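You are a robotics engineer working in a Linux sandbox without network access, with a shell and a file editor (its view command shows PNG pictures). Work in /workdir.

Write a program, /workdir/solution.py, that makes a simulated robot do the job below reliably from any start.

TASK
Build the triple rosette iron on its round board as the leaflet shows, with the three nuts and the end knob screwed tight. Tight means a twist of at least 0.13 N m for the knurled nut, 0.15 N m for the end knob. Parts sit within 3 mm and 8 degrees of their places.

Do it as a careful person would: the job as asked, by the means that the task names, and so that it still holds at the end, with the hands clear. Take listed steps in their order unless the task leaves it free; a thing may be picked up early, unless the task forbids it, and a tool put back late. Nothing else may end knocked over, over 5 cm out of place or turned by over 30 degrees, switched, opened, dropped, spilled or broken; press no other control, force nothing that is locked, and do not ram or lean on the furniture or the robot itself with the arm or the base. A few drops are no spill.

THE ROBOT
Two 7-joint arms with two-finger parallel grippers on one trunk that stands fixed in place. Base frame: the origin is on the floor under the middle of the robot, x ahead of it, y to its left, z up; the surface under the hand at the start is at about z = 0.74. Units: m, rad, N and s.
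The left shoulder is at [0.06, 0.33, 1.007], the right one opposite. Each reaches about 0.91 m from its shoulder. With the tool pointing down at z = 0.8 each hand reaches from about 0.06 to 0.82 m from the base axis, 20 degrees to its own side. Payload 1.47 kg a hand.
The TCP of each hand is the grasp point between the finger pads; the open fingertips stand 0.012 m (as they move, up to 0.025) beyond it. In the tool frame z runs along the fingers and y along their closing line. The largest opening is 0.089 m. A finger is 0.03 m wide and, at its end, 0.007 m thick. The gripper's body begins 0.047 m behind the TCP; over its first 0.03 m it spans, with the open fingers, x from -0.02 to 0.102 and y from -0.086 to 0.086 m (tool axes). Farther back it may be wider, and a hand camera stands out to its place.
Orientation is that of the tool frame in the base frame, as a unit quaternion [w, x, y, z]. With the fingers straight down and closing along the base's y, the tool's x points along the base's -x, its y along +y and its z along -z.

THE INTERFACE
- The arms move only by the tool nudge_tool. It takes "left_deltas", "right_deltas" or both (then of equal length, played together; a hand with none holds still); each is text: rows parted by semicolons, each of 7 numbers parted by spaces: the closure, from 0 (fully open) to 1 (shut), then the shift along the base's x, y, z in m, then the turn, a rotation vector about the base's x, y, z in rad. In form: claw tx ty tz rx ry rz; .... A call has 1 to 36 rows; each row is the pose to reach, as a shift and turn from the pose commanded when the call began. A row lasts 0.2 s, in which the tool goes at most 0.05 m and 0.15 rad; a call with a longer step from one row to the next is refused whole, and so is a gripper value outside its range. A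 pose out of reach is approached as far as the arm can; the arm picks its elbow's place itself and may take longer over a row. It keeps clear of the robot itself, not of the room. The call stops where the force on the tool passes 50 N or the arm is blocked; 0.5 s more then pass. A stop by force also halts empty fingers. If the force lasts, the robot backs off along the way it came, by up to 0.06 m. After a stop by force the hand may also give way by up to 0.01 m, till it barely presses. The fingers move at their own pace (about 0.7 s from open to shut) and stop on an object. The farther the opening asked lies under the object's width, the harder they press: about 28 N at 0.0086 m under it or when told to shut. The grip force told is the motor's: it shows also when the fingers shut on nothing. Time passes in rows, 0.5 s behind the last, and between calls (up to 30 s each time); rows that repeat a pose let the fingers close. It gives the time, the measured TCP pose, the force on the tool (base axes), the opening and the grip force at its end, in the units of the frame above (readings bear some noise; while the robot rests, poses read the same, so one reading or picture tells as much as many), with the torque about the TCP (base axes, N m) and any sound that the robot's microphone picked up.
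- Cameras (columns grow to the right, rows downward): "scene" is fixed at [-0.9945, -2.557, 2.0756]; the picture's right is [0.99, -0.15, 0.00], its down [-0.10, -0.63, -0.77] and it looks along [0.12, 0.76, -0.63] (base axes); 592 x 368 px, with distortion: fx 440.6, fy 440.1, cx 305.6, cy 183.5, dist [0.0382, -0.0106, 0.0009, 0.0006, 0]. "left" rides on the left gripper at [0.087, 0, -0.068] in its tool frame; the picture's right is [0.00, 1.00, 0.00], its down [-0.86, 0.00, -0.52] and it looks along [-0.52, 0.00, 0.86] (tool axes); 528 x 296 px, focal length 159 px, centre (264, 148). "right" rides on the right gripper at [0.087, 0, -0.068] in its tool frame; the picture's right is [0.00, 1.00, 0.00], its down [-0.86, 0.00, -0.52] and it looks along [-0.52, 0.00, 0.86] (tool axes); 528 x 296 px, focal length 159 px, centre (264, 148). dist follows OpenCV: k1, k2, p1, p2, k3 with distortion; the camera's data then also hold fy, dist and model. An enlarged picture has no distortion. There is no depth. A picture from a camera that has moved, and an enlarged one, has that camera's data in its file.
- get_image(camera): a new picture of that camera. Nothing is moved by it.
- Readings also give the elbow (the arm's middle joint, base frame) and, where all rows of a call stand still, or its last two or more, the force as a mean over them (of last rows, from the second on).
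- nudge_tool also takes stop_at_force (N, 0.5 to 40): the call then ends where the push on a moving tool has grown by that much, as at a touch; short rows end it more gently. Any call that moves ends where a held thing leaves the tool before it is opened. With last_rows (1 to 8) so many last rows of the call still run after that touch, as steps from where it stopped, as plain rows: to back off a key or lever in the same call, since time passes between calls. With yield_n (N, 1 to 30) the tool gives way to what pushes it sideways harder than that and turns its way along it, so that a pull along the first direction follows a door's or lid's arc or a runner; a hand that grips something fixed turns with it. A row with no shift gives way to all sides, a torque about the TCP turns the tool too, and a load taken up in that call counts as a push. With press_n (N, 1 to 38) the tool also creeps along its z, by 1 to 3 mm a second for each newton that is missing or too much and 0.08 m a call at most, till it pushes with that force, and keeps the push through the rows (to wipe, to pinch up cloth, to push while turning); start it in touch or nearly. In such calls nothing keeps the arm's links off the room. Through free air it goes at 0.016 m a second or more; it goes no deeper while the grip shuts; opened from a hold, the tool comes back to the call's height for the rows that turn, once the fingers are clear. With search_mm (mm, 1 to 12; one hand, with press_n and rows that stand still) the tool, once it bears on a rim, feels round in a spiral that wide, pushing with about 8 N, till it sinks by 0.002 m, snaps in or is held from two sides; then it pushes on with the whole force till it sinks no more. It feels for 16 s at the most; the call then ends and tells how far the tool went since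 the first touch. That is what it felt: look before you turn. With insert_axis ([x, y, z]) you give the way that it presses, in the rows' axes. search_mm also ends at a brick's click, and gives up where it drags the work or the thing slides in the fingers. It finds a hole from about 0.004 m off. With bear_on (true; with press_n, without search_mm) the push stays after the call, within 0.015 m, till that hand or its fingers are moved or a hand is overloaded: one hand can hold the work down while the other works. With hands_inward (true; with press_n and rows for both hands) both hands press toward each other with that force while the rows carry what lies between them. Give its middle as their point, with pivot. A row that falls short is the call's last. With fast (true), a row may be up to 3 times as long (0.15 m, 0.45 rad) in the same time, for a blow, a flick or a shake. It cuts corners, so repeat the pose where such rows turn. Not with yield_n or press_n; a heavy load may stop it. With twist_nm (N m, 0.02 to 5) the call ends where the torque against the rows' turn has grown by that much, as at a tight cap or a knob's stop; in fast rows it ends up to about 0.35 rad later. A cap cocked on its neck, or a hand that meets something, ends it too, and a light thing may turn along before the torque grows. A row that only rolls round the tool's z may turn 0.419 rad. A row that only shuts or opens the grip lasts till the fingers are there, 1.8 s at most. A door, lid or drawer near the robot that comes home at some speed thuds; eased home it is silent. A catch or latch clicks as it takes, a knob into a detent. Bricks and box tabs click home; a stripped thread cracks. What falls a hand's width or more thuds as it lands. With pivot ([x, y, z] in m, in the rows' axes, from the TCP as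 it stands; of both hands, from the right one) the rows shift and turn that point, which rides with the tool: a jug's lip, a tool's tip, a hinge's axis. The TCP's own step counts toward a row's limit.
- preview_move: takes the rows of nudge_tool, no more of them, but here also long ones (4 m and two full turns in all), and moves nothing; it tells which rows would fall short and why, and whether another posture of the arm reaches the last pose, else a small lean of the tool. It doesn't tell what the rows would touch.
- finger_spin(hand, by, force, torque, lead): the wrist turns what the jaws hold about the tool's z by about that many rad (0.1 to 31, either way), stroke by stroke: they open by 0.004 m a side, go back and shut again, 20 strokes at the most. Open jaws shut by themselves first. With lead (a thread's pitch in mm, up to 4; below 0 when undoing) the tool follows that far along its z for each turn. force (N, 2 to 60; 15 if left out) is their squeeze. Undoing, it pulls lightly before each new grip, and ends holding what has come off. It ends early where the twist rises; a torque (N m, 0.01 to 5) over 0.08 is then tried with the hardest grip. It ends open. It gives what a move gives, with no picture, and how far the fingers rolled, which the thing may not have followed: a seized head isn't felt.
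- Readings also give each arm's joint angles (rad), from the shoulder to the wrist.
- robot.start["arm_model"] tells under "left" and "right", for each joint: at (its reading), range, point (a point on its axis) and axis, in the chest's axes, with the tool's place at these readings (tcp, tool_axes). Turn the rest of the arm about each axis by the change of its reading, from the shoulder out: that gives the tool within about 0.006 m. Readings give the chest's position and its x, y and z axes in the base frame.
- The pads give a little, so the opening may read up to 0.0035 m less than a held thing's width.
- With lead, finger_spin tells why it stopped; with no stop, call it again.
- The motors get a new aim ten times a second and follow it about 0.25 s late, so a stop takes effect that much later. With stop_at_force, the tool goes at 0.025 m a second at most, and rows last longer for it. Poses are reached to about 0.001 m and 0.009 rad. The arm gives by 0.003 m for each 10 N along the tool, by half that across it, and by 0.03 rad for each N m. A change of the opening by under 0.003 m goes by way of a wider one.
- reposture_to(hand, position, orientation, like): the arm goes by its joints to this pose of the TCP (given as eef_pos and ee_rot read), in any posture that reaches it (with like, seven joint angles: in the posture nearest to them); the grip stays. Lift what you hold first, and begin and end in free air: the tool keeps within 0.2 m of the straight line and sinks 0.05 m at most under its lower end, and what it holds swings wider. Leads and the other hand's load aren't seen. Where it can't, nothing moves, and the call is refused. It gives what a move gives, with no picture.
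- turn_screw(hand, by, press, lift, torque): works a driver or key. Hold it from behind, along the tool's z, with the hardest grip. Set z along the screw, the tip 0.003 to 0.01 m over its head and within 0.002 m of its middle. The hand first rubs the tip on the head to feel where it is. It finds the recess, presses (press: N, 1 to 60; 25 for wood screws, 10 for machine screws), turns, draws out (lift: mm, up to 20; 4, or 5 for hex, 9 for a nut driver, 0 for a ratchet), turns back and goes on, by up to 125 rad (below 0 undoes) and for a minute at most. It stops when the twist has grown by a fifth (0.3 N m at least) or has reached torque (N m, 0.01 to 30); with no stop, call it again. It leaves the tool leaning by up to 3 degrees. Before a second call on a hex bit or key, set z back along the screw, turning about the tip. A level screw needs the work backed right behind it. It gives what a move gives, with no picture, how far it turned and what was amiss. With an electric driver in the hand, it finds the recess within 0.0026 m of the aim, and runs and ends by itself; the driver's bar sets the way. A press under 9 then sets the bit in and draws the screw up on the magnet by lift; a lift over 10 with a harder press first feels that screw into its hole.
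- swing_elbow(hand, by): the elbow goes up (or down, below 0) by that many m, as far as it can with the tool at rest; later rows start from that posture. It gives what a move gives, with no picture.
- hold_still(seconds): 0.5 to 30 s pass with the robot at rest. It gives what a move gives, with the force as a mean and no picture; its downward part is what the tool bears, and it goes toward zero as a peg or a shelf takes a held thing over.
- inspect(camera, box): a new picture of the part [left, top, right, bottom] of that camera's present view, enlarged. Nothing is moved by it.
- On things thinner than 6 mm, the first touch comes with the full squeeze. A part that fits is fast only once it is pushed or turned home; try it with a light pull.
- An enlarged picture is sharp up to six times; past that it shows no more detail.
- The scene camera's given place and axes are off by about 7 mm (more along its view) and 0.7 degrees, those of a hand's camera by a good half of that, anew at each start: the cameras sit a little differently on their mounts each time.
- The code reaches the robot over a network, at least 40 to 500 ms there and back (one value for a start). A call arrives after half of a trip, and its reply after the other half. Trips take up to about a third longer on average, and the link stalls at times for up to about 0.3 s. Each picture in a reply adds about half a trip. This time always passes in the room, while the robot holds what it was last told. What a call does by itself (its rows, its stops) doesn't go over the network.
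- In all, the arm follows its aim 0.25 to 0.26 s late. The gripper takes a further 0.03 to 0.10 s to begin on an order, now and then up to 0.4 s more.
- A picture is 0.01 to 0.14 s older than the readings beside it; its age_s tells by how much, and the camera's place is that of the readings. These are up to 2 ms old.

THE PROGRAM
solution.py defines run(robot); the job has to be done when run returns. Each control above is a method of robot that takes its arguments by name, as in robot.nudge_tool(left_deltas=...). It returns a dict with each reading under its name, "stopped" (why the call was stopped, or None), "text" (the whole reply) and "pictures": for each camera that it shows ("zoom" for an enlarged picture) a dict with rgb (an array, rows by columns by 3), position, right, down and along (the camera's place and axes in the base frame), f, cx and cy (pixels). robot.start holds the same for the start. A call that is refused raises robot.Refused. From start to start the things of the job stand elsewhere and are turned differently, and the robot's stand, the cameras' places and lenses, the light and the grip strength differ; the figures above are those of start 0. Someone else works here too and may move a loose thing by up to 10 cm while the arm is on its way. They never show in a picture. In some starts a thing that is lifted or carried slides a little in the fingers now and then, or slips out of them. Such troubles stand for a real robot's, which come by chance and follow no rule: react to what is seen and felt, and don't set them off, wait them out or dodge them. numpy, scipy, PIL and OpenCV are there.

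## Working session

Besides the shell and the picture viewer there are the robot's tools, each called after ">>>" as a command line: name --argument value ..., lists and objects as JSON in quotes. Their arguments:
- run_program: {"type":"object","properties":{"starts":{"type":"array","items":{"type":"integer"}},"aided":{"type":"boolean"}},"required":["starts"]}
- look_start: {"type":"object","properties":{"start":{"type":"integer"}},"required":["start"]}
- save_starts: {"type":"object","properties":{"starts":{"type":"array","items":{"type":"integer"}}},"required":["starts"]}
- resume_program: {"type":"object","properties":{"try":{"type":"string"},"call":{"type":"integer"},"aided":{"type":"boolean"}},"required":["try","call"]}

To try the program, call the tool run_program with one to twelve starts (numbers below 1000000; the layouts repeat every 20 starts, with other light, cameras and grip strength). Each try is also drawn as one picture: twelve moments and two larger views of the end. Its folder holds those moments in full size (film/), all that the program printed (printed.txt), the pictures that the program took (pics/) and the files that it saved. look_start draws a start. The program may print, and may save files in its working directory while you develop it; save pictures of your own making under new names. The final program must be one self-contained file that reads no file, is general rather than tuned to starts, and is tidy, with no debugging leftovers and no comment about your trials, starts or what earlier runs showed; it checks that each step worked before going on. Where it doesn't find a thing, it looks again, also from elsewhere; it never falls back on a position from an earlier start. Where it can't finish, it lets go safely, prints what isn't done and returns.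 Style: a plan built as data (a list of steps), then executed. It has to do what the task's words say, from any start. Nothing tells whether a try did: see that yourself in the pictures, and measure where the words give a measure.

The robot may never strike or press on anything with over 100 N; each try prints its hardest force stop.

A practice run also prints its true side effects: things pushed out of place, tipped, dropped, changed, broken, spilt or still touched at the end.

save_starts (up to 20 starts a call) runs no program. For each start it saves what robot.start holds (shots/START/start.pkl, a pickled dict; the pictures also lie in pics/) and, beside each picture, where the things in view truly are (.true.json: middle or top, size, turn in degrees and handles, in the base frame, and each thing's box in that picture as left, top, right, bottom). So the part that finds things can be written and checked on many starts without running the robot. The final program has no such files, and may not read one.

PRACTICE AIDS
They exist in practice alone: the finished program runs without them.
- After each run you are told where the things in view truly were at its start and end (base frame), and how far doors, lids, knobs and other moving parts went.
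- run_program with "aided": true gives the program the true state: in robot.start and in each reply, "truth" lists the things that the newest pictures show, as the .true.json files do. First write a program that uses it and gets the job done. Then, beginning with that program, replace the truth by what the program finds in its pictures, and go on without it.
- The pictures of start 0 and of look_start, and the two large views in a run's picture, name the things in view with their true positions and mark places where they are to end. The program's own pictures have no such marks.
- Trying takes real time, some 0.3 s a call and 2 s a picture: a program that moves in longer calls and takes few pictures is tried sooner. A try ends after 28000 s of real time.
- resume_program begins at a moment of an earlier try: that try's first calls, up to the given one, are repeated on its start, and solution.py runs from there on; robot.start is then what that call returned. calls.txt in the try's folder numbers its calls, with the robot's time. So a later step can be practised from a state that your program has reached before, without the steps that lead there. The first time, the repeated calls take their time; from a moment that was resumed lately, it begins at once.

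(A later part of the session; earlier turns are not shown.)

```bash
cd /workdir/dev; cat src/10_head.py src/20_parts.py src/30_view.py
```

```text
"""Assemble the triple rosette iron on its round board.

The hand cameras find the parts and are calibrated on the board's outlines. Each
part is measured before it is gripped, in the fingers, and after it is set down.
Lengths are in m, angles in rad; a pose is a 4 x 4 matrix in the base frame.
"""
import contextlib
import functools
import itertools
from collections import namedtuple
from dataclasses import dataclass, replace

import cv2
import numpy as np
from scipy import ndimage
from scipy.spatial import KDTree
from scipy.spatial.distance import cdist
from scipy.spatial.transform import Rotation

MM = 0.001
TURN = 2 * np.pi


class Trouble(Exception):
    """A step did not work; it may be tried again."""


class GaveUp(Exception):
    """The job cannot be finished."""


class Moved(Exception):
    """A part is no longer where it was seen, or has left the fingers."""

    def __init__(self, part):
        super().__init__(f"the {part.shape.name} is not where it was")
        self.part = part


# ------------------------------------------------------------------ poses

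def make_pose(position=(0, 0, 0), rotvec=(0, 0, 0)):
    pose = np.eye(4)
    pose[:3, :3] = Rotation.from_rotvec(rotvec).as_matrix()
    pose[:3, 3] = position
    return pose


def upright(x=0.0, y=0.0, z=0.0, yaw=0.0):
    return make_pose((x, y, z), (0, 0, yaw))


def tool_pose(position, yaw, lean=0.0):
    """The fingers point down, leaning toward the camera's side by `lean`."""
    return upright(*position, yaw) @ make_pose(rotvec=(0, np.pi + lean, 0))


def shifted(pose, x=0.0, y=0.0, z=0.0):
    return upright(x, y, z) @ pose


def turned(pose, angle, about=None):
    """The pose turned about the vertical through its own origin, or through that of another pose."""
    origin = (pose if about is None else about)[:3, 3]
    return upright(*origin, angle) @ upright(*-origin) @ pose


def inverse(pose):
    return np.linalg.inv(pose)


def apply(pose, points):
    return np.asarray(points) @ pose[:3, :3].T + pose[:3, 3]


def rotvec_between(start, end):
    return Rotation.from_matrix(end[:3, :3] @ start[:3, :3].T).as_rotvec()


def yaw_of(pose):
    return np.arctan2(-pose[0, 1], pose[1, 1])


def tilt_of(pose):
    return np.arccos(min(1.0, abs(pose[2, 2])))


def wrap(angle, period=TURN):
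    return (angle + period / 2) % period - period / 2


def apart(a, b):
    """The level distance between two poses."""
    return np.linalg.norm(a[:2, 3] - b[:2, 3])


def unit(vectors):
    return vectors / (np.linalg.norm(vectors, axis=-1, keepdims=True) + 1e-12)


def direction(angle):
    return np.stack([np.cos(angle), np.sin(angle)], -1)


# ------------------------------------------------------------------ the parts

BOARD_TOP = 0.021
PEG_TOP = 0.029
BOARD_RADIUS = 0.1
SEAT_RADIUS = 0.0542
RIM_HEIGHT = 0.0168
HUB_HEIGHT = 0.024
STUD_HEIGHT = 0.038
ARM_THICKNESS = 0.003
COLLAR_HEIGHT = 0.042
STEM_HEIGHT = 0.144
PITCH = 0.001
NUT_WINDOW = (0.2, 0.86)  # the rod passes between palm and camera at these angles from the tool's x

# An edge is known by the channel (red, green, blue, whiteness) that falls from its inside to its outside.
RED_RISES, GREEN_RISES = (-1, 0, 0, 0), (0, -1, 0, 0)
WHITE_FALLS, ANY_CHANGE = (0, 0, 0, 1), (0, 0, 0, 0)
HUES = {"brass": (0.55, 1.1), "wood": (0.25, 0.58)}  # from 0 for red to 1 for yellow


def arc(radius, start=0.0, end=TURN, centre=(0, 0)):
    count = max(12, int(abs(end - start) * radius / (2 * MM)))
    return np.array(centre) + radius * direction(np.linspace(start, end, count + 1))


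def segment(start, end):
    return np.linspace(start, end, int(np.linalg.norm(np.subtract(end, start)) / (2 * MM)) + 2)


def all_round(curves, count, phase=0.0):
    return [curve @ upright(yaw=phase + k * TURN / count)[:2, :2].T for k in range(count) for curve in curves]


def petals(count, offset, radius):
    """The wall and the spokes of a mould made of round petals."""
    half = np.pi / count
    notch = (offset * np.cos(half) + np.sqrt(radius ** 2 - (offset * np.sin(half)) ** 2)) * direction(half)
    span = 0.88 * np.arctan2(notch[1], notch[0] - offset)
    return (all_round([arc(radius, -span, span, (offset, 0))], count, np.pi / 6),
            all_round([segment(0.008 * direction(half), 0.92 * notch)], count, np.pi / 6))


def heart():
    """The wall and the spokes of the heart; its point lies toward -x."""
    lobe = arc(0.01493, -0.9, 2.295, (0.0075, 0.0129))
    half = [lobe, segment(lobe[-1], (-0.0285, 0.0006))]
    spoke = segment(0.0078 * direction(2.295), 0.018 * direction(2.295))
    return half + [curve[::-1] * (1, -1) for curve in half], [spoke, spoke * (1, -1), segment((0.008, 0), (0.014, 0))]


def edges(curves, height, look, ridge=0.0):
    """Rows of point, tangent, look and ridge half-width; the inside lies to a curve's left."""
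    curves = [curve if curve.shape[1] == 3 else np.column_stack([curve, np.full(len(curve), height)]) for curve in curves]
    starts, ends = np.vstack([curve[:-1] for curve in curves]), np.vstack([curve[1:] for curve in curves])
    return np.column_stack([(starts + ends) / 2, unit(ends - starts), np.tile((*look, ridge), (len(starts), 1))])


def edges_at(rows, pose):
    return np.column_stack([apply(pose, rows[:, :3]), rows[:, 3:6] @ pose[:3, :3].T, rows[:, 6:]])


def rings(*circles):
    """Points on these circles (radius, height)."""
    return np.vstack([edges([arc(radius)], height, ANY_CHANGE)[:, :3] for radius, height in circles])


@dataclass(eq=False)
class Shape:
    """A kind of part, standing on z = 0 with its axis along z."""

    name: str
    material: str
    rows: np.ndarray  # the edges on its upper side
    body: list  # the cylinders (radius, top) around its axis that it fills
    pillars: list = None  # upright columns (x, y, radius, top) that fill it more closely
    period: float = 0.0  # the turn after which it looks the same; 0 if it is round
    hull: np.ndarray = None  # the points whose hull is its silhouette, if it is known by that
    core: float = 0.0  # how far round its middle it hides the table at least
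    roughness: float = 0.35 * MM  # how far its edges may stray from these
    least_quality: float = 0.65  # the share of its edges that a sighting must show
    hold: float = 0.0  # the height of the fingertips that hold it
    width: float = 0.0  # its width between the fingers
    thread: float = 0.0  # how far above its seat its thread begins
    stroke: float = 0.0  # how far the wrist turns it at a time
    torque: float = 0.0  # the twist at which it is tight
    askew: float = 0.0  # the tilt up to which it is taken as if it stood upright
    rests: tuple = ()  # the tilts at which it may lie after a fall
    underside: np.ndarray = None  # the edges on its lower side
    crown: np.ndarray = None  # more edges on its upper side, which tell that from the lower one
    barrel: tuple = ()  # the heights between which the fingers can take it when it lies
    releases: tuple = ()  # the tilts from which it falls upright, or at least part of the way
    tilt = spin = waist = 0.0  # how it lies, and how high its barrel's middle is then

    def __post_init__(self):
        self.radius = max(radius for radius, _ in self.body)
        self.height = max(top for _, top in self.body)
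        self.pillars = self.pillars or [(0, 0, radius, top) for radius, top in self.body]
        self.points = np.vstack([rows[:, :3] for rows in (self.rows, self.underside, self.hull) if rows is not None])
        self.kind, self.rest = self, np.eye(4)

    def tilted(self, tilt, spin=0.0):
        """This kind of part, spun about its axis and tilted toward x, with its barrel's middle over the origin."""
        kind = self.kind
        spun = apply(upright(yaw=spin), kind.points)
        sides = spun[[spun[:, 1].argmin(), spun[:, 1].argmax()]]
        middle = *sides.mean(0)[:2] * (kind.period > 0), np.mean(kind.barrel)
        rest = make_pose(rotvec=(0, tilt, 0)) @ upright(*np.negative(middle), spin)
        points = apply(rest, np.vstack([kind.points, rings(kind.body[-1]) * (0.7, 0.7, 1)]))
        rest = shifted(rest, z=-points[:, 2].min())
        shape = replace(kind, rows=edges_at(kind.rows, rest), underside=edges_at(kind.underside, rest), crown=None,
                        hull=None if kind.hull is None else apply(rest, kind.hull), pillars=None,
                        body=[(np.hypot(*points[:, :2].T).max(), np.ptp(points[:, 2]))],
                        period=TURN * (tilt < np.pi or kind.period > 0), width=np.ptp(sides[:, 1]))
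        shape.kind, shape.rest, shape.tilt, shape.spin = kind, rest, tilt, spin
        shape.waist = -points[:, 2].min()
        shape.hold = max(0.003, shape.waist - 0.014)
        return shape

    def edges(self, view, pose):
        """The edges to be expected in this view."""
        facing = unit(apply(inverse(pose @ self.rest), view.camera[:3, 3]))[2]
        face = self.underside if facing < -0.1 and self.underside is not None else self.rows
        if self.hull is None:
            return face
        pixels = view.project(apply(pose, self.hull)).astype(np.float32)
        corners = self.hull[cv2.convexHull(pixels, clockwise=True, returnPoints=False).ravel()]
        sides = [segment(start, end) for start, end in zip(corners, np.roll(corners, -1, 0))]
        outline = edges(sides, 0, GREEN_RISES if self.material == "black" else ANY_CHANGE)
        return np.vstack([face, outline]) if abs(facing) > 0.3 else outline

    def box(self, pose, margin=0.0):
        """Points that bound the part's edges, for framing a picture."""
        top = (self.rows if self.hull is None and not self.tilt else self.points)[:, 2].max()
        return apply(pose, rings((self.radius + margin, 0), (self.radius + margin, top)))


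def mould(name, wall, spokes, period):
    rim, hub = edges(wall + spokes, RIM_HEIGHT, WHITE_FALLS, 0.0008), [arc(0.0064)]
    stud = [(0.0064, HUB_HEIGHT), (0.003, STUD_HEIGHT)]
    cells = [(*0.75 * point, 0.25 * np.linalg.norm(point) + MM, RIM_HEIGHT) for point in rim[::4, :2]]
    underside = [edges(wall, 0, WHITE_FALLS, 0.0008), edges(spokes, 0.002, WHITE_FALLS, 0.0008), edges(hub, 0.002, WHITE_FALLS)]
    return Shape(name, "steel", rim, [(0.03, RIM_HEIGHT)] + stud, cells + [(0, 0, *size) for size in stud], period,
                 core=0.0015, hold=0.026, width=0.006, askew=0.95, rests=(np.pi,), underside=np.vstack(underside),
                 crown=edges(hub, HUB_HEIGHT, WHITE_FALLS), barrel=(0, RIM_HEIGHT), releases=(0.95,))


OUTLINES = [heart(), petals(6, 0.018, 0.01), petals(4, 0.01555, 0.0124)]
HEART = mould("heart mould", *OUTLINES[0], TURN)
FLOWER = mould("flower mould", *OUTLINES[1], TURN / 6)
CLOVER = mould("clover mould", *OUTLINES[2], TURN / 4)
MOULDS = [HEART, FLOWER, CLOVER]

SEATS = [upright(yaw=k * TURN / 3) @ upright(SEAT_RADIUS, 0, BOARD_TOP) for k in range(3)]
MARKS = [edges_at(edges(wall, 0, RED_RISES), seat) for (wall, _), seat in zip(OUTLINES, SEATS)]
PEGS = [[(0.0218, 0), (0.0138, 0.031), (0.0138, -0.031), (-0.0176, 0.017), (-0.0176, -0.017)],
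        0.0273 * direction(np.radians([60, 180, 300])), 0.0239 * direction(np.radians([75, 165, 255, 345]))]
BOARD = Shape("board", "beech", np.vstack(MARKS), [(BOARD_RADIUS, PEG_TOP)],
              [(*apply(seat, (*peg, 0))[:2], 0.004, PEG_TOP) for pegs, seat in zip(PEGS, SEATS) for peg in pegs]
              + [(0, 0, BOARD_RADIUS, BOARD_TOP)], TURN, core=0.085, least_quality=0.45)

ARM_SIDES = [segment((0.014, -0.008), (0.058, -0.008)), segment((0.062, -0.004), (0.062, 0.004)),
             segment((0.058, 0.008), (0.014, 0.008))]
STEM = Shape("stem", "steel", edges(all_round(ARM_SIDES, 3), ARM_THICKNESS, WHITE_FALLS),
             [(0.063, 0.01), (0.008, STEM_HEIGHT)],
             [(*reach * direction(k * TURN / 3), 0.01, ARM_THICKNESS) for k in range(3) for reach in (0.02, 0.037, 0.054)]
             + [(0, 0, 0.006, top) for top in np.linspace(0.024, STEM_HEIGHT, 5)],
             TURN / 3, core=0.006, least_quality=0.7, hold=0.11, width=0.008, askew=0.7)
NUT = Shape("nut", "brass", edges([arc(0.01115), arc(0.0042)], 0.0147, ANY_CHANGE), [(0.0115, 0.015)],
            hull=rings((0.0066, 0), (0.01125, 0.0052), (0.01125, 0.0145)), roughness=0.5 * MM,
            hold=0.006, width=0.0225, thread=0.0068, stroke=NUT_WINDOW[1] - NUT_WINDOW[0], torque=0.13,
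            askew=0.45, rests=(0.85, np.pi / 2, np.pi), underside=edges([arc(0.0066)] * 3 + [arc(0.004)], 0, ANY_CHANGE),
            barrel=(0.0052, 0.0145), releases=(0.27, 1.12, 1.84))
GUARD = Shape("heat guard", "brass", edges([arc(0.0098), arc(0.0058)], 0.014, ANY_CHANGE),
              [(0.024, 0.003), (0.01, 0.014)], hull=rings((0.0238, 0.0005), (0.0238, 0.0022)), hold=0.005, width=0.02,
              askew=0.9, rests=(np.pi,), underside=edges([arc(0.0048)] * 2, 0, ANY_CHANGE),
              barrel=(0, 0.0025), releases=(1.25,))
GRIP = Shape("wooden grip", "wood", edges([arc(0.0115), arc(0.0058)], 0.08, ANY_CHANGE), [(0.014, 0.08)],
             hull=rings((0.0115, 0), (0.0126, 0.0015), (0.014, 0.04), (0.0126, 0.0785), (0.0115, 0.08)),
             least_quality=0.6, hold=0.042, width=0.0275,
             askew=0.6, rests=(np.pi / 2,), underside=edges([arc(0.0115), arc(0.0058)], 0, ANY_CHANGE),
             barrel=(0.039, 0.041), releases=(0.04,))
KNOB = Shape("end knob", "black", edges([arc(0.0095)], 0.021, ANY_CHANGE)[:1], [(0.014, 0.021)],
             hull=rings((0.0137, 0), (0.0137, 0.0158), (0.0095, 0.0208)), roughness=0.7 * MM,
             least_quality=0.72, hold=0.004, width=0.0275, thread=0.007, stroke=1.6, torque=0.15,
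             askew=0.45, rests=(np.pi / 2, np.pi), underside=edges([arc(0.005)] * 2, 0, ANY_CHANGE),
             barrel=(0, 0.0158), releases=(0.27, 1.84))

# ------------------------------------------------------------------ the gripper

FULL_OPENING = 0.0889
PICTURE_SIZE = np.array([528, 296])
NOMINAL_MOUNT = make_pose((0.087, 0, -0.068), (0, -0.5434, 0)) @ upright(yaw=np.pi / 2)


def fingertip(opening):
    """How far the fingertips stand beyond the TCP; the fingers swing on links."""
    return np.sqrt(0.055 ** 2 - (0.009 - opening / 2) ** 2) - 0.03


def finger_boxes(opening):
    """Boxes (x, y and z ranges in the tool frame) around fingers, links and palm."""
    half, tip = opening / 2, fingertip(opening)
    boxes = [((-0.022, 0.022), (-0.054, 0.054), (-0.078, -0.044)), ((-0.03, 0.03), (-0.054, 0.054), (-0.1, -0.078))]
    for side in (-1, 1):
        boxes += [((-0.016, 0.016), (side * half, side * (half + 0.008)), (tip - 0.02, tip)),
                  ((-0.017, 0.017), (side * half, side * (half + 0.015)), (tip - 0.06, tip - 0.019)),
                  ((-0.017, 0.017), (side * half, side * (half + 0.026)), (-0.05, tip - 0.039)),
                  ((-0.01, 0.01), (side * 0.03, side * (0.056 + 0.7 * half)), (-0.08, tip - 0.058))]
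    return boxes


def filled(boxes, spacing):
    """Points throughout these boxes."""
    return np.array([point for box in boxes for point in itertools.product(
        *(np.linspace(a, b, int(np.ceil(abs(b - a) / step)) + 1) for (a, b), step in zip(box, spacing)))])


@functools.cache
def gripper_points(opening):
    """Points that fill the fingers, the body with its side box, the camera on its boom, and the wrist."""
    body = [((-0.038, 0.038), (-0.052, 0.052), (-0.16, -0.1)), ((-0.058, -0.03), (-0.025, 0.025), (-0.118, -0.08)),
            ((0.075, 0.105), (-0.022, 0.022), (-0.098, -0.064)), ((0.036, 0.075), (-0.007, 0.007), (-0.12, -0.095))]
    wrist = [((-0.05, 0.05), (-0.05, 0.05), (-0.3, -0.16))]
    return np.vstack([filled(finger_boxes(opening) + body, (0.011, 0.011, 0.022)), filled(wrist, (0.034, 0.034, 0.047))])


# ------------------------------------------------------------------ pictures

class View:
    """A hand camera's picture. Its place follows from the tool's pose and the camera's mount."""

    def __init__(self, picture, hand):
        self.hand, self.tool, self.opening = hand, hand.pose.copy(), hand.opening
        self.rgb = np.asarray(picture["rgb"])
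        self.focal, self.centre = picture["f"], np.array([picture["cx"], picture["cy"]])
        smooth = cv2.GaussianBlur(self.rgb.astype(np.float32), (0, 0), 0.7)
        self.channels = np.dstack([smooth, 1.5 * smooth.min(2) - 0.5 * smooth.max(2)])
        red, green, blue = smooth.transpose(2, 0, 1)
        self.bare = (green > 1.07 * red + 1) & (green > 1.03 * blue) & (blue > 0.45 * green)
        light = np.median(green[self.bare] if self.bare.any() else green)
        self.dark = (green < 0.62 * light) & (green < 1.2 * red + 4) & (red < 1.3 * green + 6)
        self.unhidden = np.ones(self.rgb.shape[:2], np.float32)
        for box in finger_boxes(self.opening):
            corners = self.project(apply(self.tool, list(itertools.product(*box))))
            cv2.fillConvexPoly(self.unhidden, cv2.convexHull(corners.clip(-9999, 9999).astype(np.int32)), 0)
        self.unhidden = cv2.erode(self.unhidden, np.ones((9, 9)), borderValue=0)

    @property
    def camera(self):
        return self.tool @ self.hand.mount

    def project(self, points):
        local = apply(inverse(self.camera), points)
        return self.centre + self.focal * local[..., :2] / np.maximum(local[..., 2:], 0.005)

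    def point_at(self, pixel, height):
        """Where the ray through a pixel meets the level plane at that height."""
        ray = self.camera[:3, :3] @ np.append((np.asarray(pixel) - self.centre) / self.focal, 1)
        return self.camera[:3, 3] + ray * (height - self.camera[2, 3]) / ray[2]

    def pixels_per_metre(self, point):
        return self.focal / max(apply(inverse(self.camera), point)[2], 0.02)

    @staticmethod
    def sample(image, pixels, border=cv2.BORDER_REPLICATE):
        image, pixels = np.asarray(image, np.float32), np.asarray(pixels - 0.5, np.float32)
        return cv2.remap(image, pixels, None, cv2.INTER_LINEAR, borderMode=border)

    def covered(self, parts, margin):
        """The pixels on which these parts may lie."""
        mask = np.zeros(self.bare.shape, np.float32)
        for part in parts:
            for x, y, radius, top in part.shape.pillars:
                rim = [(*point, z) for point in arc(radius + margin, centre=(x, y)) for z in (0, top + 0.6 * margin)]
                cv2.fillConvexPoly(mask, cv2.convexHull(self.project(apply(part.pose, rim)).astype(np.int32)), 1)
        return mask

    def shows(self, pixels):
        """Whether a grid of pixels lies in the picture and clear of the fingers."""
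        return self.sample(self.unhidden, pixels, cv2.BORDER_CONSTANT) > 0.99
```

```bash
cd /workdir/dev; cat src/35_track.py src/37_locate.py src/40_scene.py
```

```text
# ------------------------------------------------------------------ measuring by edges

ON_TABLE = np.array([4 * MM, 4 * MM, 0, 0, 0, 0.12])
PROBES = np.random.default_rng(0).uniform(-1, 1, (4000, 6))


def edge_profiles(view, rows, reach):
    """For the visible edges: points, pixels, normals, offsets along the normals and the edge strength there."""
    rows = rows[view.shows(view.project(rows[None, :, :3]))[0]]
    if len(rows) < 12:
        raise Trouble("the part is out of sight")
    points, tangents, looks = rows[:, :3], rows[:, 3:6], rows[:, 6:10]
    pixels = view.project(points)
    normals = unit(view.project(points + 0.1 * MM * tangents) - pixels)[:, ::-1] * (-1, 1)
    beside = view.project(points + rows[:, 10:] * np.cross(tangents, (0, 0, 1))) - pixels
    half = np.abs((beside * normals).sum(1))[:, None]
    offsets = np.arange(-round(2 * reach), round(2 * reach) + 1) / 2

    def across(shift):
        return pixels[:, None] + normals[:, None] * (offsets + shift)[..., None]

    def fall(shift):
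        return view.sample(view.channels, across(shift - 1)) - view.sample(view.channels, across(shift + 1))

    outer = fall(half)
    strength = (outer * looks[:, None]).sum(2).clip(0)
    if half.any():
        inner = (-fall(-half) * looks[:, None]).sum(2).clip(0)
        strength = np.where(half > 0, np.sqrt(strength * inner), strength)
    strength = np.where(looks.any(1)[:, None], strength, np.linalg.norm(outer[..., :3], axis=2) / 1.5)
    brightness = view.sample(view.channels, across(0 * half))[..., 1].mean(1, keepdims=True)
    return points, pixels, normals, offsets, view.shows(across(half)) * strength / (brightness + 30)


def match_edges(view, rows, reach):
    """The edge nearest to each expected point: points, pixels found, normals, and weights from 0 to 1."""
    points, pixels, normals, offsets, strength = edge_profiles(view, rows, reach + 0.5)
    before, peak, after = strength[:, :-2], strength[:, 1:-1], strength[:, 2:]
    merit = peak * (peak >= before) * (peak > after) * np.exp(-0.5 * (offsets[1:-1] / reach) ** 2)
    best = np.arange(len(points)), merit.argmax(1)
    between = 0.5 * (before - after)[best] / np.minimum((before - 2 * peak + after)[best], -1e-9)
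    found = offsets[1:-1][best[1]] + 0.5 * between.clip(-1, 1)
    weights = np.clip((peak[best] * (merit[best] > 0) - 0.025) / 0.06, 0, 1)
    return points, pixels + normals * found[:, None], normals, weights


def jacobian(function, values):
    middle = function(values)
    return middle, np.column_stack([(function(values + 1e-6 * step) - middle) / 1e-6 for step in np.eye(len(values))])


def solve(misfit, values, spread, weights, tolerance, rounds=3):
    """Robust least squares; the values are expected within `spread` of zero."""
    for _ in range(rounds):
        errors, slopes = jacobian(misfit, values)
        weighted = slopes.T * weights / (1 + (errors / tolerance) ** 2)
        prior = 1 / np.maximum(spread, 1e-7) ** 2
        values = values - np.linalg.solve(weighted @ slopes + np.diag(prior), weighted @ errors + prior * values)
    return values


def track(views, shape, guess, spread, frame=None, firmness=1.0):
    """Fit a shape to the edges in these views; gives its pose and the share of its edges that were found.

    It may lie off the guess by `spread`: shifts along and turns about the axes of `frame`.
    """
    frame = upright(*guess[:3, 3]) if frame is None else frame
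    spread = np.array(spread) * (1, 1, 1, 1, 1, shape.period > 0)
    inside = inverse(frame) @ guess
    scale = np.mean([view.pixels_per_metre(guess[:3, 3]) for view in views])
    tolerance = max(1.0, shape.roughness * scale)

    def posed(change):
        return frame @ make_pose(change[:3], change[3:]) @ inside

    def expected(view, change):
        return edges_at(shape.edges(view, posed(change)), posed(change))

    def misfit_of(change, matches):
        def misfit(other):
            moved = posed(other) @ inverse(posed(change))
            return np.concatenate([((view.project(apply(moved, points)) - pixels) * normals).sum(1)
                                   for view, points, pixels, normals, _ in matches])
        return misfit

    change = np.zeros(6)
    span = scale * (np.linalg.norm(spread[:3]) + np.linalg.norm(spread[3:]) * shape.radius)
    for share in (1, 0.5, 0.25, 0.12):
        trials, merit = np.vstack([np.zeros(6), PROBES * spread * share]), 0
        for view in views:
            *profiled, offsets, strength = edge_profiles(view, expected(view, change), min(70, share * span + 2))
            strength = ndimage.gaussian_filter1d(strength ** 2 / (strength ** 2 + 0.01), max(1, share * span / 6), axis=1)
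            slopes = jacobian(misfit_of(change, [(view, *profiled, None)]), change)[1]
            index = np.rint(2 * (trials @ slopes.T - offsets[0])).astype(int).clip(0, len(offsets) - 1)
            merit += strength[np.arange(len(strength)), index].sum(1)
        change = change + trials[merit.argmax()]
    for reach in (3, 2, 1.5, 1.5):
        matches = [(view, *match_edges(view, expected(view, change), reach * tolerance)) for view in views]
        misfit, weights = misfit_of(change, matches), np.concatenate([match[4] for match in matches])
        change = solve(misfit, change, spread / firmness, weights / tolerance ** 2, reach * tolerance / 2)
    return posed(change), float(np.mean(weights * (np.abs(misfit(change)) < 1.2 * tolerance)))


# ------------------------------------------------------------------ finding

def from_above(view, image, height, pitch):
    """The picture as it lies on a level plane: the values, which of them are seen, and the grid's corner."""
    corners = np.array([view.point_at(PICTURE_SIZE * share, height)[:2] for share in itertools.product((0, 1), repeat=2)])
    low, high = (np.clip(bound, view.camera[:2, 3] - 0.5, view.camera[:2, 3] + 0.5) for bound in (corners.min(0), corners.max(0)))
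    x, y = np.meshgrid(*(np.arange(a - 0.04, b + 0.04, pitch) for a, b in zip(low, high)))
    pixels = view.project(np.dstack([x, y, np.full_like(x, height)]))
    return view.sample(image, pixels), view.shows(pixels), low - 0.04


def by_pattern(view, shape, table):
    """Likely poses of a part whose edges lie in one plane: it stands free, and its edges match at some yaw."""
    height, look, ridge = shape.rows[0, 2], shape.rows[0, 6:10], shape.rows[0, 10]
    pitch = MM if ridge else 2 * MM
    tone = np.log(np.maximum(view.channels @ np.abs(look), 0) + 30) * look.sum()
    level, seen, corner = from_above(view, np.dstack([tone, view.bare]), table + height, pitch)
    tone, bare = level[..., 0], seen & (level[..., 1] > 0.5)
    if ridge:
        layers = [np.tanh(8 * (cv2.GaussianBlur(tone, (0, 0), 0.8) - cv2.GaussianBlur(tone, (0, 0), 2.5)))]
    else:
        slopes = np.gradient(cv2.GaussianBlur(tone, (0, 0), 1))[::-1]
        layers = [slope / (np.hypot(*slopes) + 0.04) for slope in slopes]

    def around(image, cells, points):
        columns, lines = np.rint(points[:, :2] / pitch).astype(int).T
        return image.ravel().take(cells[:, None] + lines * seen.shape[1] + columns, mode="clip")

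    cells = np.flatnonzero(seen & (ndimage.distance_transform_edt(~bare) * pitch > shape.core))
    ring = (shape.radius + 0.009) * direction(np.arange(24) * TURN / 24)
    cells = cells[around(bare, cells, ring).sum(1) > 0.52 * np.maximum(around(seen, cells, ring).sum(1), 12)]
    layers = [(layer * seen).astype(np.float32) for layer in layers]
    yaws = np.arange(0, shape.period, 2.4 * pitch / shape.radius)
    scores = np.zeros((len(cells), len(yaws)))
    for column, yaw in enumerate(yaws):
        rows = edges_at(shape.rows, upright(yaw=yaw))
        for layer, weights in zip(layers, [np.ones(len(rows))] if ridge else [-rows[:, 4], rows[:, 3]]):
            scores[:, column] += around(layer, cells, rows) @ weights.astype(np.float32) / len(rows)
    places, poses = corner + pitch * np.column_stack(np.divmod(cells, seen.shape[1])[::-1]), []
    while len(poses) < 3 and scores.max(initial=0) > 0.3:
        cell, column = np.unravel_index(scores.argmax(), scores.shape)
        poses.append(upright(*places[cell], table, yaws[column]))
        scores[np.linalg.norm(places - places[cell], axis=1) < shape.radius] = 0
    return poses


def by_colour(view, shape, table):
    """Likely poses of a round part: patches of its colour and about its size."""
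    red, green, blue, _ = view.channels.transpose(2, 0, 1)
    hues = HUES.get(shape.material)
    mask = (red - blue > np.minimum(0.3 * green + 4, 30)) & (red > 0.88 * green) if hues else view.dark
    hue = (green - blue) / np.maximum(red - blue, 1)
    labels, _ = ndimage.label(ndimage.binary_fill_holes(mask & (view.unhidden > 0)))
    poses = []
    for label in np.flatnonzero(np.bincount(labels.ravel())[1:] > 25) + 1:
        patch = labels == label
        if hues and not (hues[0] < np.median(hue[patch & mask]) < hues[1]
                         and np.percentile((red - blue)[patch], 75) > 45):
            continue
        middle = view.point_at(np.argwhere(patch).mean(0)[::-1] + 0.5, table + shape.hull[:, 2].mean())
        pose = upright(*middle[:2], table)
        outline = cv2.convexHull(view.project(apply(pose, shape.points)).astype(np.float32))
        if 0.5 < patch.sum() / cv2.contourArea(outline) < 1.45:
            poses.append(pose)
    return poses


def bare_share(view, shape, pose):
    """How much of a ring around the part is bare table."""
    ring = rings((shape.radius + 0.009, 0))
    pixels = view.project(apply(pose, ring))[None]
    bare = view.sample(view.bare, pixels)[view.shows(pixels)]
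    return bare.sum() / max(len(bare), len(ring) / 2)


def sightings(view, shape, table, vacant):
    """Parts of this shape that stand at vacant places of the table, as (quality, pose)."""
    found = []
    for guess in (by_pattern if shape.hull is None else by_colour)(view, shape, table):
        if not vacant(shape, guess) or bare_share(view, shape, guess) < 0.35:
            continue
        try:
            pose, quality = track([view], shape, guess, ON_TABLE * (1, 1, 0, 0, 0, 0.03 / shape.radius))
        except Trouble:
            continue
        shown = view.shows(view.project(apply(pose, shape.edges(view, pose)[None, :, :3]))).mean()
        if shown > 0.6 and quality > 0.4:
            found.append((quality * shown, pose))
    return sorted(found, key=lambda item: -item[0])


# ------------------------------------------------------------------ finding a part that has fallen

def evidence(view, material, scale):
    """Where a picture shows this material, from 0 to 1; steel is known by its bright grey edges."""
    red, green, blue, white = view.channels.transpose(2, 0, 1)
    if material == "steel":
        tone = np.log(np.maximum(white, 0) + 30)
        fine, coarse = (cv2.GaussianBlur(tone, (0, 0), blur * MM * scale) for blur in (0.6, 2.5))
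        return np.tanh(5 * (fine - coarse)).clip(0) * (green < 1.25 * red + 4) * np.clip(7 * blue / (red + 1) - 4, 0, 1)
    if material == "black":
        return view.dark & (red - blue < 15)
    low, high = HUES[material]
    hue = (green - blue) / np.maximum(red - blue, 1)
    return (low < hue) & (hue < high) & (blue < 0.28 * red) & (red > 45)


def consensus(views, kind, others, low, high, pitch):
    """A grid of points, and how far the views agree that this kind's material is there and is not that of the others."""
    grid = np.stack(np.meshgrid(*(np.arange(a, b, pitch) for a, b in zip(low, high)), indexing="ij"), -1)
    total = count = 0
    for view in views:
        scale = view.focal / (view.camera[2, 3] - low[2])
        image = evidence(view, kind.material, scale) * (1 - view.covered(others, 0.002))
        pixels = view.project(grid.reshape(len(grid), -1, 3))
        shown = view.shows(pixels)
        total, count = total + shown * view.sample(cv2.GaussianBlur(image, (0, 0), 0.4 * pitch * scale), pixels), count + shown
    return grid, (total / np.maximum(count, 1.5)).reshape(grid.shape[:3]) ** 2


def attitudes(kind, step=0.2):
    """For each direction that the axis of such a part may take, the part's turns about it."""
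    spins = np.arange(0, kind.period, step) if kind.period else [0]
    for tilt in np.arange(0, max(kind.rests, default=kind.askew) + step / 2, step):
        for yaw in np.arange(0, TURN, step / max(abs(np.sin(tilt)), 0.01)):
            yield [Rotation.from_euler("ZYZ", (yaw, tilt, spin)).as_matrix() for spin in spins]


def locate(views, kind, others, centre):
    """The pose of a part that lies about this point in any attitude, and the share of its edges that were found."""
    views = [view for view in views if view.shows(view.project(centre[None, None])).all()]
    shape = kind if kind.crown is None else replace(kind, rows=np.vstack([kind.rows, kind.crown]))
    size = max(0.025, np.linalg.norm(kind.points - kind.points.mean(0), axis=1).max())
    grid, volume = consensus(views, kind, others, centre - 1.7 * size, centre + 1.7 * size, size / 16)
    volume, strides = ndimage.gaussian_filter(volume, 1), np.array([grid.shape[1] * grid.shape[2], grid.shape[2], 1])
    cells = (27 + np.array(list(itertools.product(range(-8, 9, 2), repeat=3)))) @ strides
    guesses = []
    for turns in attitudes(kind):
        face = shape.rows if turns[0][2, 2] > 0 or shape.underside is None else shape.underside
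        points = (face[:, :3] if kind.hull is None else kind.points)[::2]
        steps = np.rint((points - points.mean(0)) @ np.swapaxes(turns, 1, 2) * 16 / size).astype(int) @ strides
        scores = volume.ravel().take(cells[:, None, None] + steps, mode="clip").mean(2)
        cell, turn = np.unravel_index(scores.argmax(), scores.shape)
        guess = make_pose(grid.reshape(-1, 3)[cells[cell]], Rotation.from_matrix(turns[turn]).as_rotvec())
        guesses.append((scores.max(), guess, upright(*-points.mean(0))))
    guesses.sort(key=lambda item: -item[0])
    fits, axes = [(np.eye(4), 0.0)], []
    for score, frame, inside in guesses:
        if score > 0.5 * guesses[0][0] and all(axis @ frame[:3, 2] < 0.92 for axis in axes):
            axes.append(frame[:3, 2])
            with contextlib.suppress(Trouble):
                fits.append(track(views, shape, frame @ inside, [0.12 * size] * 3 + [0.25, 0.25, 0.12], frame))
    return max(fits, key=lambda fit: fit[1])

# ------------------------------------------------------------------ the scene

KIT = [BOARD, HEART, FLOWER, CLOVER, STEM, NUT, NUT, NUT, GUARD, GRIP, KNOB]
KIT_RANGE = 0.58  # things farther from the board belong to other work
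CELL = 0.01
LEAST_MASS = 0.008


class Part:
    """A part of the kit: its pose where it was last seen, if it is known, and its seat once it is on the board."""

    def __init__(self, shape):
        self.shape, self.pose, self.seat = shape, None, None
        self.seen_in, self.last_place = None, None

    def lose(self):
        self.pose, self.last_place = None, self.pose[:3, 3]

    @property
    def lost(self):
        return self.pose is None and self.last_place is not None

    def columns(self):
        pillars = np.array(self.shape.pillars)
        tops = apply(self.pose, pillars[:, [0, 1, 3]])
        return np.column_stack([tops[:, :2], pillars[:, 2], tops[:, 2] + pillars[:, 2] * np.sin(tilt_of(self.pose))])


class Scene:
    """The kit's parts, and all else on the table as upright columns (x, y, radius, top)."""

    def __init__(self, table):
        self.table, self.parts = table, [Part(shape) for shape in KIT]
        self.board = self.parts[0]
        self.clutter, self.bare = np.zeros((0, 4)), np.zeros((0, 2))

    def known(self):
        return [part for part in self.parts if part.pose is not None]

    def missing(self):
        return [part for part in self.parts if part.pose is None]

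    def fitted(self):
        return [part for part in self.parts if part.seat is not None]

    def set_board(self, pose):
        self.board.pose = pose
        for part in self.fitted():
            part.pose = pose @ part.seat

    def vacant(self, shape, pose):
        """Whether a part of the kit may stand here: around the board, and not where it or another one is known."""
        if self.board.pose is not None and apart(pose, self.board.pose) > KIT_RANGE:
            return False
        return all(apart(pose, part.pose) > (0.03 if part.shape is shape else 0.75 * max(shape.radius, part.shape.radius))
                   for part in self.known())

    def find_missing(self, views):
        """Give the missing parts their best sightings, where no other part stands."""
        for shape in dict.fromkeys(part.shape for part in self.missing()):
            found = [(quality, pose, view) for view in views for quality, pose in sightings(view, shape, self.table, self.vacant)]
            for quality, pose, view in sorted(found, key=lambda item: -item[0]):
                wanted = [part for part in self.missing() if part.shape is shape]
                if wanted and self.vacant(shape, pose) and quality > shape.least_quality:
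                    wanted[0].pose, wanted[0].seen_in = pose, view

    def alike(self, kind):
        return [part for part in self.known() if part.shape.material == kind.material]

    def on_clutter(self, places):
        return KDTree(self.clutter[:, :2]).query(places)[0] < CELL

    def traces(self, views, kind, low, high):
        """The points between these bounds at which the views show most of this kind's material that is unexplained."""
        grid, volume = consensus(views, kind, self.alike(kind), low, high, 4 * MM)
        places = grid[:, :, 0, :2]
        volume[KDTree(self.bare).query(places)[0] > 0.06] = 0
        volume[np.linalg.norm(places - self.board.pose[:2, 3], axis=2) > KIT_RANGE] = 0
        volume[self.on_clutter(places)] *= 0.2
        mass = ndimage.gaussian_filter(volume, 0.55 * kind.radius / (4 * MM), mode="constant")
        for _ in range(4):
            point = grid[np.unravel_index(mass.argmax(), mass.shape)]
            if mass.max() > LEAST_MASS * (1 if kind.hull is None else 5):
                yield point
            mass[np.linalg.norm(places - point[:2], axis=2) < kind.radius + 0.02] = 0

    def identify(self, part, views, centre, share):
        """See whether a lost part lies about this point, with that share of its usual quality, and note how it lies."""
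        kind = part.shape.kind
        pose, quality = locate(views, kind, self.alike(kind), centre)
        yaw, tilt, spin = Rotation.from_matrix(pose[:3, :3]).as_euler("ZYZ")
        tilt = next((rest for rest in (0, *kind.rests) if abs(rest - tilt) * kind.radius < 1.5 * MM), tilt)
        pivot = upright(z=kind.points[:, 2].mean())
        pose = upright(*(pose @ pivot)[:3, 3], yaw) @ make_pose(rotvec=(0, tilt, 0)) @ upright(yaw=spin) @ inverse(pivot)
        shape = kind if tilt < kind.askew else kind.tilted(tilt, spin)
        pose = pose @ inverse(shape.rest)
        if abs(pose[2, 3] - self.table) < 0.003 and tilt == shape.tilt:
            pose[2, 3] = self.table
        note("locate", views[0].index, kind.name, quality, tilt, pose[:3, 3], centre)
        if self.on_clutter(pose[:2, 3]) and (tilt or quality < share * kind.least_quality / 0.8):
            return False
        if quality > share * kind.least_quality and pose[2, 3] > self.table - 0.012:
            part.shape, part.pose = shape, pose
        return not part.lost

    def forget_clutter(self, part):
        """Clutter that was taken to be where a part stands was the part itself."""
        if self.on_clutter(part.pose[:2, 3]):
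            distances = np.linalg.norm(self.clutter[:, :2] - part.pose[:2, 3], axis=1)
            self.clutter = self.clutter[distances > part.shape.radius + 2 * CELL]

    def map_clutter(self, views):
        """Whatever hides the table in every view is taken as tall, save a black flat lid and a leaflet that leans back."""
        x, y = np.meshgrid(np.arange(0.1, 1.1, CELL / 2), np.arange(-0.8, 0.6, CELL / 2), indexing="ij")
        seen, green, bare, dark = np.zeros((4, *x.shape), bool)
        for view in views:
            kit = np.zeros(view.bare.shape, np.float32)
            for part in self.known():
                for radius, top in part.shape.body:
                    rim = [(*point, z) for point in arc(radius + 0.008) for z in (0, top + 0.005)]
                    cv2.fillConvexPoly(kit, cv2.convexHull(view.project(apply(part.pose, rim)).astype(np.int32)), 1)
            pixels = view.project(np.dstack([x, y, np.full_like(x, self.table)]))
            shown = view.shows(pixels)
            seen |= shown
            green |= shown & (view.sample(view.bare, pixels) > 0.5)
            dark |= shown & (view.sample(view.dark, pixels) > 0.5)
            bare |= green | shown & (view.sample(kit, pixels) > 0.5)
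        labels, _ = ndimage.label(ndimage.binary_opening(green, iterations=2))
        top = labels == np.bincount(labels[labels > 0], minlength=2).argmax()
        outline = cv2.boxPoints(cv2.minAreaRect(np.argwhere(top)[:, ::-1].astype(np.int32))).round().astype(np.int32)
        inside = ndimage.binary_erosion(cv2.fillConvexPoly(np.zeros(x.shape, np.uint8), outline, 1), iterations=4)
        labels, count = ndimage.label(ndimage.binary_opening(inside & seen & ~bare))
        heights = np.where(labels > 0, 0.135, 0)
        for label in range(1, count + 1):
            patch = labels == label
            if patch.sum() * (CELL / 2) ** 2 > 0.006 and dark[patch].mean() > 0.85:
                heights[patch] = 0.03
            elif np.ptp(y[patch]) > 0.2:
                front = ndimage.minimum_filter1d(np.where(patch, x, 9).min(0), 13)
                heights[patch] = np.clip(0.04 + 2.6 * (x - front), 0, 0.275)[patch]
        heights = ndimage.maximum_filter(heights, 2)[::2, ::2]
        cells = np.dstack([x, y])[::2, ::2]
        self.clutter = np.column_stack([cells[heights > 0], np.full((heights > 0).sum(), 0.6 * CELL),
                                        self.table + heights[heights > 0]])
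        self.bare = cells[ndimage.binary_erosion(inside & bare, iterations=8)[::2, ::2]]

    def columns(self, points, without):
        columns = np.vstack([self.clutter] + [part.columns() for part in self.known() if part not in without])
        beyond = np.maximum(points[:, :2].min(0) - columns[:, :2], columns[:, :2] - points[:, :2].max(0)).max(1)
        columns = columns[beyond < columns[:, 2] + 0.05]
        return cdist(points[:, :2], columns[:, :2]) - columns[:, 2], columns[:, 3] - points[:, 2:]

    def clearance(self, points, without=()):
        """How far the points keep from the obstacles, up to 0.05."""
        beside, under = self.columns(points, without)
        return np.maximum(beside, -under).min(initial=0.05)

    def free_spots(self, part):
        """Places on the table with room for this part, the open ones near the board first."""
        spots = self.bare[(np.rint(self.bare / CELL) % 3 == 0).all(1)]
        beside, _ = self.columns(np.column_stack([spots, np.zeros(len(spots))]), [part])
        room = beside.min(1) - part.shape.radius
        order = np.argsort(0.2 * np.linalg.norm(spots - self.board.pose[:2, 3], axis=1) - room.clip(0, 0.08))
        return spots[order][room[order] > 0.03]

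    def lift_needed(self, points, margin, without=()):
        """How far the points must rise to keep that margin."""
        beside, under = self.columns(points, without)
        return max((under + margin)[beside < margin].max(initial=0), self.table + margin - points[:, 2].min())
```

```bash
cd /workdir/dev; cat src/50_hand.py src/55_strokes.py
```

```text
# ------------------------------------------------------------------ the hands

WRIST_POINTS = filled([[(-0.05, 0.05)] * 3], [0.05] * 3)
UP = np.array([0, 0, 1.0])
LEAST_BEND = 0.3  # a straighter wrist makes the arm swing round
# The wrist's place, how much farther the arm could stretch, and the wrist's last two joints.
Posture = namedtuple("Posture", "wrist spare bend roll")


def thinned(path, step):
    """The path after its first pose, without the poses that a row of this length can pass over."""
    kept = path[:1]
    for pose, following in zip(path[1:], path[2:]):
        ahead, aside = following[:3, 3] - kept[-1][:3, 3], pose[:3, 3] - kept[-1][:3, 3]
        straight = np.linalg.norm(np.cross(unit(ahead), aside)) < 2 * MM
        if not straight or np.linalg.norm(ahead) > step or np.linalg.norm(rotvec_between(kept[-1], following)) > 0.14:
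            kept.append(pose)
    return kept[1:] + path[-1:]


class Hand:
    """One arm with its gripper and camera."""

    def __init__(self, robot, side):
        self.robot, self.side = robot, side
        self.mount = NOMINAL_MOUNT.copy()
        self.closure = 0.0
        self.held, self.inside, self.width = None, np.eye(4), 0.0
        self.read(robot.start)
        model = robot.start["arm_model"][side]
        joints = np.array(model["point"])
        self.shoulder = joints[1] + robot.start["chest position"]
        self.outward = np.sign(self.shoulder[1])
        self.upper_arm, self.forearm = np.linalg.norm(joints[[3, 4]] - joints[[1, 3]], axis=1)
        self.droop = np.arccos(abs(unit(joints[4] - joints[3]) @ model["axis"][4]))
        wrist = np.array(model["tcp"]) - joints[5]
        self.hand_length = wrist @ model["tool_axes"][2]
        self.wrist_offset = np.sqrt(wrist @ wrist - self.hand_length ** 2)
        self.roll_sign = -np.sign(np.dot(model["axis"][6], model["tool_axes"][2]))
        self.roll_limit = model["range"][6][1]

    def read(self, reply):
        w, x, y, z = reply[self.side + "_ee_rot"]
        self.pose = make_pose(reply[self.side + "_eef_pos"], Rotation.from_quat([x, y, z, w]).as_rotvec())
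        self.opening = reply[self.side + "_width"]
        self.joints = reply[self.side + "_joint angles"]
        self.force = np.array(reply.get(self.side + "_mean force", reply[self.side + "_ft_force"]))
        self.reply = reply
        return reply

    # -- what the arm can reach

    def azimuth(self, pose):
        x, y = pose[:2, 3] - self.shoulder[:2]
        return np.arctan2(y, x)

    def posture(self, pose):
        """How the arm stands at a pose, with its elbow up."""
        axis = pose[:3, 2]
        wrist = back = pose[:3, 3] - self.hand_length * axis
        for _ in range(3):
            away = wrist - self.shoulder
            distance, level = np.linalg.norm(away), unit(away * (1, 1, 0))
            cosine = (self.forearm ** 2 + distance ** 2 - self.upper_arm ** 2) / (2 * self.forearm * distance)
            dip = np.arccos(min(1, cosine)) + self.droop - np.arcsin(away[2] / distance)
            forearm = np.cos(dip) * level - np.sin(dip) * UP
            side = -np.sign(axis @ (np.sin(dip) * level + np.cos(dip) * UP))
            offset = side * unit(forearm - (forearm @ axis) * axis)
            wrist = back - self.wrist_offset * offset
        return Posture(wrist, self.upper_arm + self.forearm - np.linalg.norm(wrist - self.shoulder),
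                       side * np.arccos(forearm @ axis), self.roll_sign * np.arctan2(offset @ pose[:3, 1], offset @ pose[:3, 0]))

    def roll_at(self, pose, near=0.06):
        """The wrist's last joint at a pose. The elbow's share in it is known only near the hand."""
        share = self.joints[6] - self.posture(self.pose).roll if apart(pose, self.pose) < near else 0
        return wrap(self.posture(pose).roll + share)

    def reaches(self, pose, spare_roll=0.6):
        posture = self.posture(pose)
        clear_of_trunk = posture.wrist[0] > 0.22 or self.outward * posture.wrist[1] > 0.15
        return (0.012 < posture.spare < 0.45 and posture.bend > LEAST_BEND and clear_of_trunk
                and abs(self.roll_at(pose)) < self.roll_limit - spare_roll)

    def wound_up(self):
        """Whether the arm has strayed into a posture from which it does not get everywhere."""
        flipped = self.joints[5] < -0.1 and self.posture(self.pose).bend > 0
        return (flipped or abs(self.joints[4]) > 2.4 or max(abs(self.joints[0]), abs(self.joints[2])) > 2.9
                or self.reply[self.side + "_elbow"][2] < self.shoulder[2] - 0.02)

    def unbent(self, pose):
        """The pose, leaning no more than keeps the wrist bent."""
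        while pose[2, 0] > 0.05 and self.posture(pose).bend < LEAST_BEND:
            pose = pose @ make_pose(rotvec=(0, -0.05, 0))
        return pose

    def eased(self, pose):
        """The pose, turned away from the end of the wrist's roll."""
        roll = self.roll_at(pose)
        return turned(pose, self.roll_sign * (np.clip(roll, -2.4, 2.4) - roll))

    def drawn_in(self, pose):
        """The pose, moved toward the shoulder as far as the arm needs."""
        for _ in range(40):
            if self.posture(pose).spare > 0.008:
                break
            pose = shifted(pose, *-0.006 * direction(self.azimuth(pose)))
        return pose

    def yaw_change(self, goal):
        """The turn to the goal's yaw, the way round that the wrist allows."""
        about = self.roll_sign * (self.roll_at(goal, np.inf) - self.joints[6]) + self.azimuth(goal) - self.azimuth(self.pose)
        return about + wrap(yaw_of(goal) - yaw_of(self.pose) - about)

    def points(self, pose, opening):
        """Points that fill the hand and the wrist at this pose."""
        return np.vstack([apply(pose, gripper_points(round(opening, 3))), self.posture(pose).wrist + WRIST_POINTS])

    def points_with_load(self, pose):
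        points = [self.points(pose, self.opening)]
        if self.held:
            base = [(*share * point, 0) for point in arc(self.held.shape.radius)[::4] for share in (0.4, 0.7, 1)]
            points.append(apply(pose @ self.inside, base))
        return np.vstack(points)

    # -- moving

    def command(self, control, **arguments):
        """Call one of the robot's controls; a part that leaves the fingers is noticed."""
        try:
            self.read(control(**arguments))
        except self.robot.Refused as refusal:
            raise Trouble(f"the {self.side} hand's move was refused: {refusal}") from refusal
        if self.held and not self.grips():
            part, self.held = self.held, None
            part.pose, part.seat = self.pose @ self.inside, None
            note("LOST", part.shape.name, part.pose[:3, 3], self.opening, self.reply["stopped"])
            raise Moved(part)
        return self.reply

    def send(self, rows, **options):
        """Play rows of (shift, turn) or (shift, turn, closure)."""
        text = "; ".join(" ".join(f"{value:.5f}" for value in (*(row[2:] or [self.closure]), *row[0], *row[1]))
                         for row in rows)
        return self.command(self.robot.nudge_tool, **{self.side + "_deltas": text}, **options)

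    def raise_elbow(self):
        with contextlib.suppress(Trouble):
            self.command(self.robot.swing_elbow, hand=self.side, by=0.3)

    def reposture(self, goal):
        """Go by the joints to a goal ahead of the shoulder, with the elbow up, if the robot finds a way."""
        x, y, z, w = Rotation.from_matrix(goal[:3, :3]).as_quat().tolist()
        with contextlib.suppress(Trouble):
            self.command(self.robot.reposture_to, hand=self.side, position=goal[:3, 3].tolist(),
                         orientation=[w, x, y, z], like=[0, 0, 0, 1.8, 0, 1.3, 0])

    def grips(self):
        return abs(self.opening - self.width) < 0.004

    @staticmethod
    def line(start, goal, turn=None, step=0.04):
        """Poses along a straight line, each a row's step from the last."""
        if turn is None:
            turn = wrap(yaw_of(goal) - yaw_of(start))
        shift, rest = goal[:3, 3] - start[:3, 3], rotvec_between(turned(start, turn), goal)
        rest = upright(yaw=-turn)[:3, :3] @ rest
        count = int(max(np.linalg.norm(shift) / step, np.hypot(turn, np.linalg.norm(rest)) / 0.135)) + 1
        poses = []
        for share in np.arange(1, count + 1) / count:
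            pose = upright(yaw=turn * share) @ make_pose(rotvec=rest * share) @ start
            pose[:3, 3] = start[:3, 3] + shift * share
            poses.append(pose)
        return poses

    def follow(self, path, rest=3, **options):
        """Go through the poses and rest at the last; tells whether a force stopped the hand."""
        path, aim = list(path) + [path[-1]] * rest, self.pose
        while path:
            count = 1
            while count < min(36, len(path)) and np.linalg.norm(rotvec_between(aim, path[count])) < 2.9:
                count += 1
            reply = self.send([(pose[:3, 3] - aim[:3, 3], rotvec_between(aim, pose)) for pose in path[:count]],
                              **options)
            if reply["stopped"]:
                note("stopped", reply["stopped"][:150])
                return True
            aim, path = path[count - 1], path[count:]
            if "out of reach" in reply["text"] and np.abs(self.pose - aim).max() > 0.01:
                raise Trouble(f"the {self.side} hand falls short")
        return False

    def go(self, path, **options):
        if self.follow(path, **options):
            raise Trouble(f"the {self.side} hand was stopped on its way: {self.reply['stopped']}")

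    def move(self, goal):
        self.go(self.line(self.pose, goal))

    def settle(self, goal):
        """Go to the goal and take out what the arm misses it by."""
        for _ in range(5):
            self.move(goal)
            if apart(self.pose, goal) < 0.4 * MM and np.linalg.norm(rotvec_between(self.pose, goal)) < 0.008:
                break

    def feel(self, goal, force):
        """Go slowly toward the goal until a touch; tells whether there was one."""
        return self.follow(self.line(self.pose, goal, step=0.004), rest=2, stop_at_force=force)

    def lower(self, depth, force):
        return self.feel(shifted(self.pose, z=-depth), force)

    def set_opening(self, opening, rest=2):
        self.closure = float(np.clip(1 - opening / FULL_OPENING, 0, 1))
        self.send([(np.zeros(3), np.zeros(3))] * (1 + rest))

    def release(self):
        self.held = None
        self.set_opening(self.width + 0.012, rest=3)

    # -- looking

    def look(self, points):
        """An enlarged picture that holds these points."""
        whole = self.robot.start["pictures"][self.side]
        local = apply(inverse(self.pose @ self.mount), points)
        pixels = np.array([whole["cx"], whole["cy"]]) + whole["f"] * local[:, :2] / np.maximum(local[:, 2:], 0.02)
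        low, high = pixels.min(0).clip(0, PICTURE_SIZE), pixels.max(0).clip(0, PICTURE_SIZE)
        size = PICTURE_SIZE * np.clip(((high - low) / PICTURE_SIZE).max(), 1 / 6, 1)
        corner = np.clip((low + high - size) / 2, 0, PICTURE_SIZE - size)
        box = [int(round(value)) for value in (*corner, *(corner + size))]
        return View(self.robot.inspect(camera=self.side, box=box)["pictures"]["zoom"], self)


# ------------------------------------------------------------------ screwing

def sweep(start, end, pace, depth, closure):
    """Stations (angle, depth, closure) of one sweep of the wrist; the last one is at rest."""
    angles = np.linspace(start, end, int(np.ceil(abs(end - start) / pace)) + 1)
    return [(angle, depth, closure) for angle in (*angles[1:], end)]


class Strokes:
    """Turns a nut or knob as fingers do: shut, turn, open, turn back. A tightening stroke begins at `home`."""

    def __init__(self, hand, home, shape):
        self.hand, self.home = hand, home
        self.span, self.opening = shape.stroke, shape.width + 0.009
        self.apart = 1 - self.opening / FULL_OPENING

    def play(self, angle, stations, **options):
        """From this angle on, go through the stations and end with open fingers; tells whether the twist stopped it."""
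        hand = self.hand
        hand.move(turned(self.home, -angle))
        rows = [((0, 0, -depth), (0, 0, -angle), closure) for angle, depth, closure in stations]
        stopped = hand.send(rows, **options)["stopped"]
        note("play", len(stations), options, hand.pose[:3, 3], wrap(yaw_of(self.home) - yaw_of(hand.pose)), hand.reply[hand.side + "_torque"][2], hand.opening, hand.reply[hand.side + "_grip_force"], (stopped or "")[:18], _truth_of(hand))
        if stopped:
            hand.set_opening(self.opening, rest=1)
        return bool(stopped)

    def catch_thread(self):
        """Give the part, still held as it was set on, its first stroke, and let go."""
        hand, axis = self.hand, self.hand.pose @ self.hand.inside
        angles = np.linspace(0, self.span, int(self.span / 0.12) + 2)
        hand.go([shifted(turned(hand.pose, -angle, axis), z=-0.002) for angle in angles])
        hand.held = None
        hand.set_opening(self.opening)

    def run_down(self, angle):
        """Quick strokes, through this angle at most."""
        forth = [(0, 0, 1), *sweep(0, self.span, 0.41, 0, 1), (self.span, 0, self.apart)]
        back = sweep(self.span, 0, 0.41, 0, self.apart)
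        left = int(angle / self.span)
        while left > 0:
            count = min(left, (36 + len(back)) // len(forth + back))
            left -= count
            if self.play(0, (forth + back) * (count - 1) + forth, twist_nm=0.13):
                break

    def turn_lightly(self, angle):
        """Turn by this angle, either way, without bearing down."""
        self.play(max(0, -angle), [(0, 0, 1), *sweep(0, angle, 0.1, 0, 1), (angle, 0, self.apart)])

    def turn_bearing(self, twist, depth, pace):
        """One stroke that bears down, aiming `depth` too low; tells whether it met the twist."""
        return self.play(0, [(0, 0, 1), (0, depth, 1), (0, depth, 1), *sweep(0, self.span, pace, depth, 1),
                             (self.span, 0, 1), (self.span, 0, 1), (self.span, 0, self.apart)], twist_nm=twist)
```

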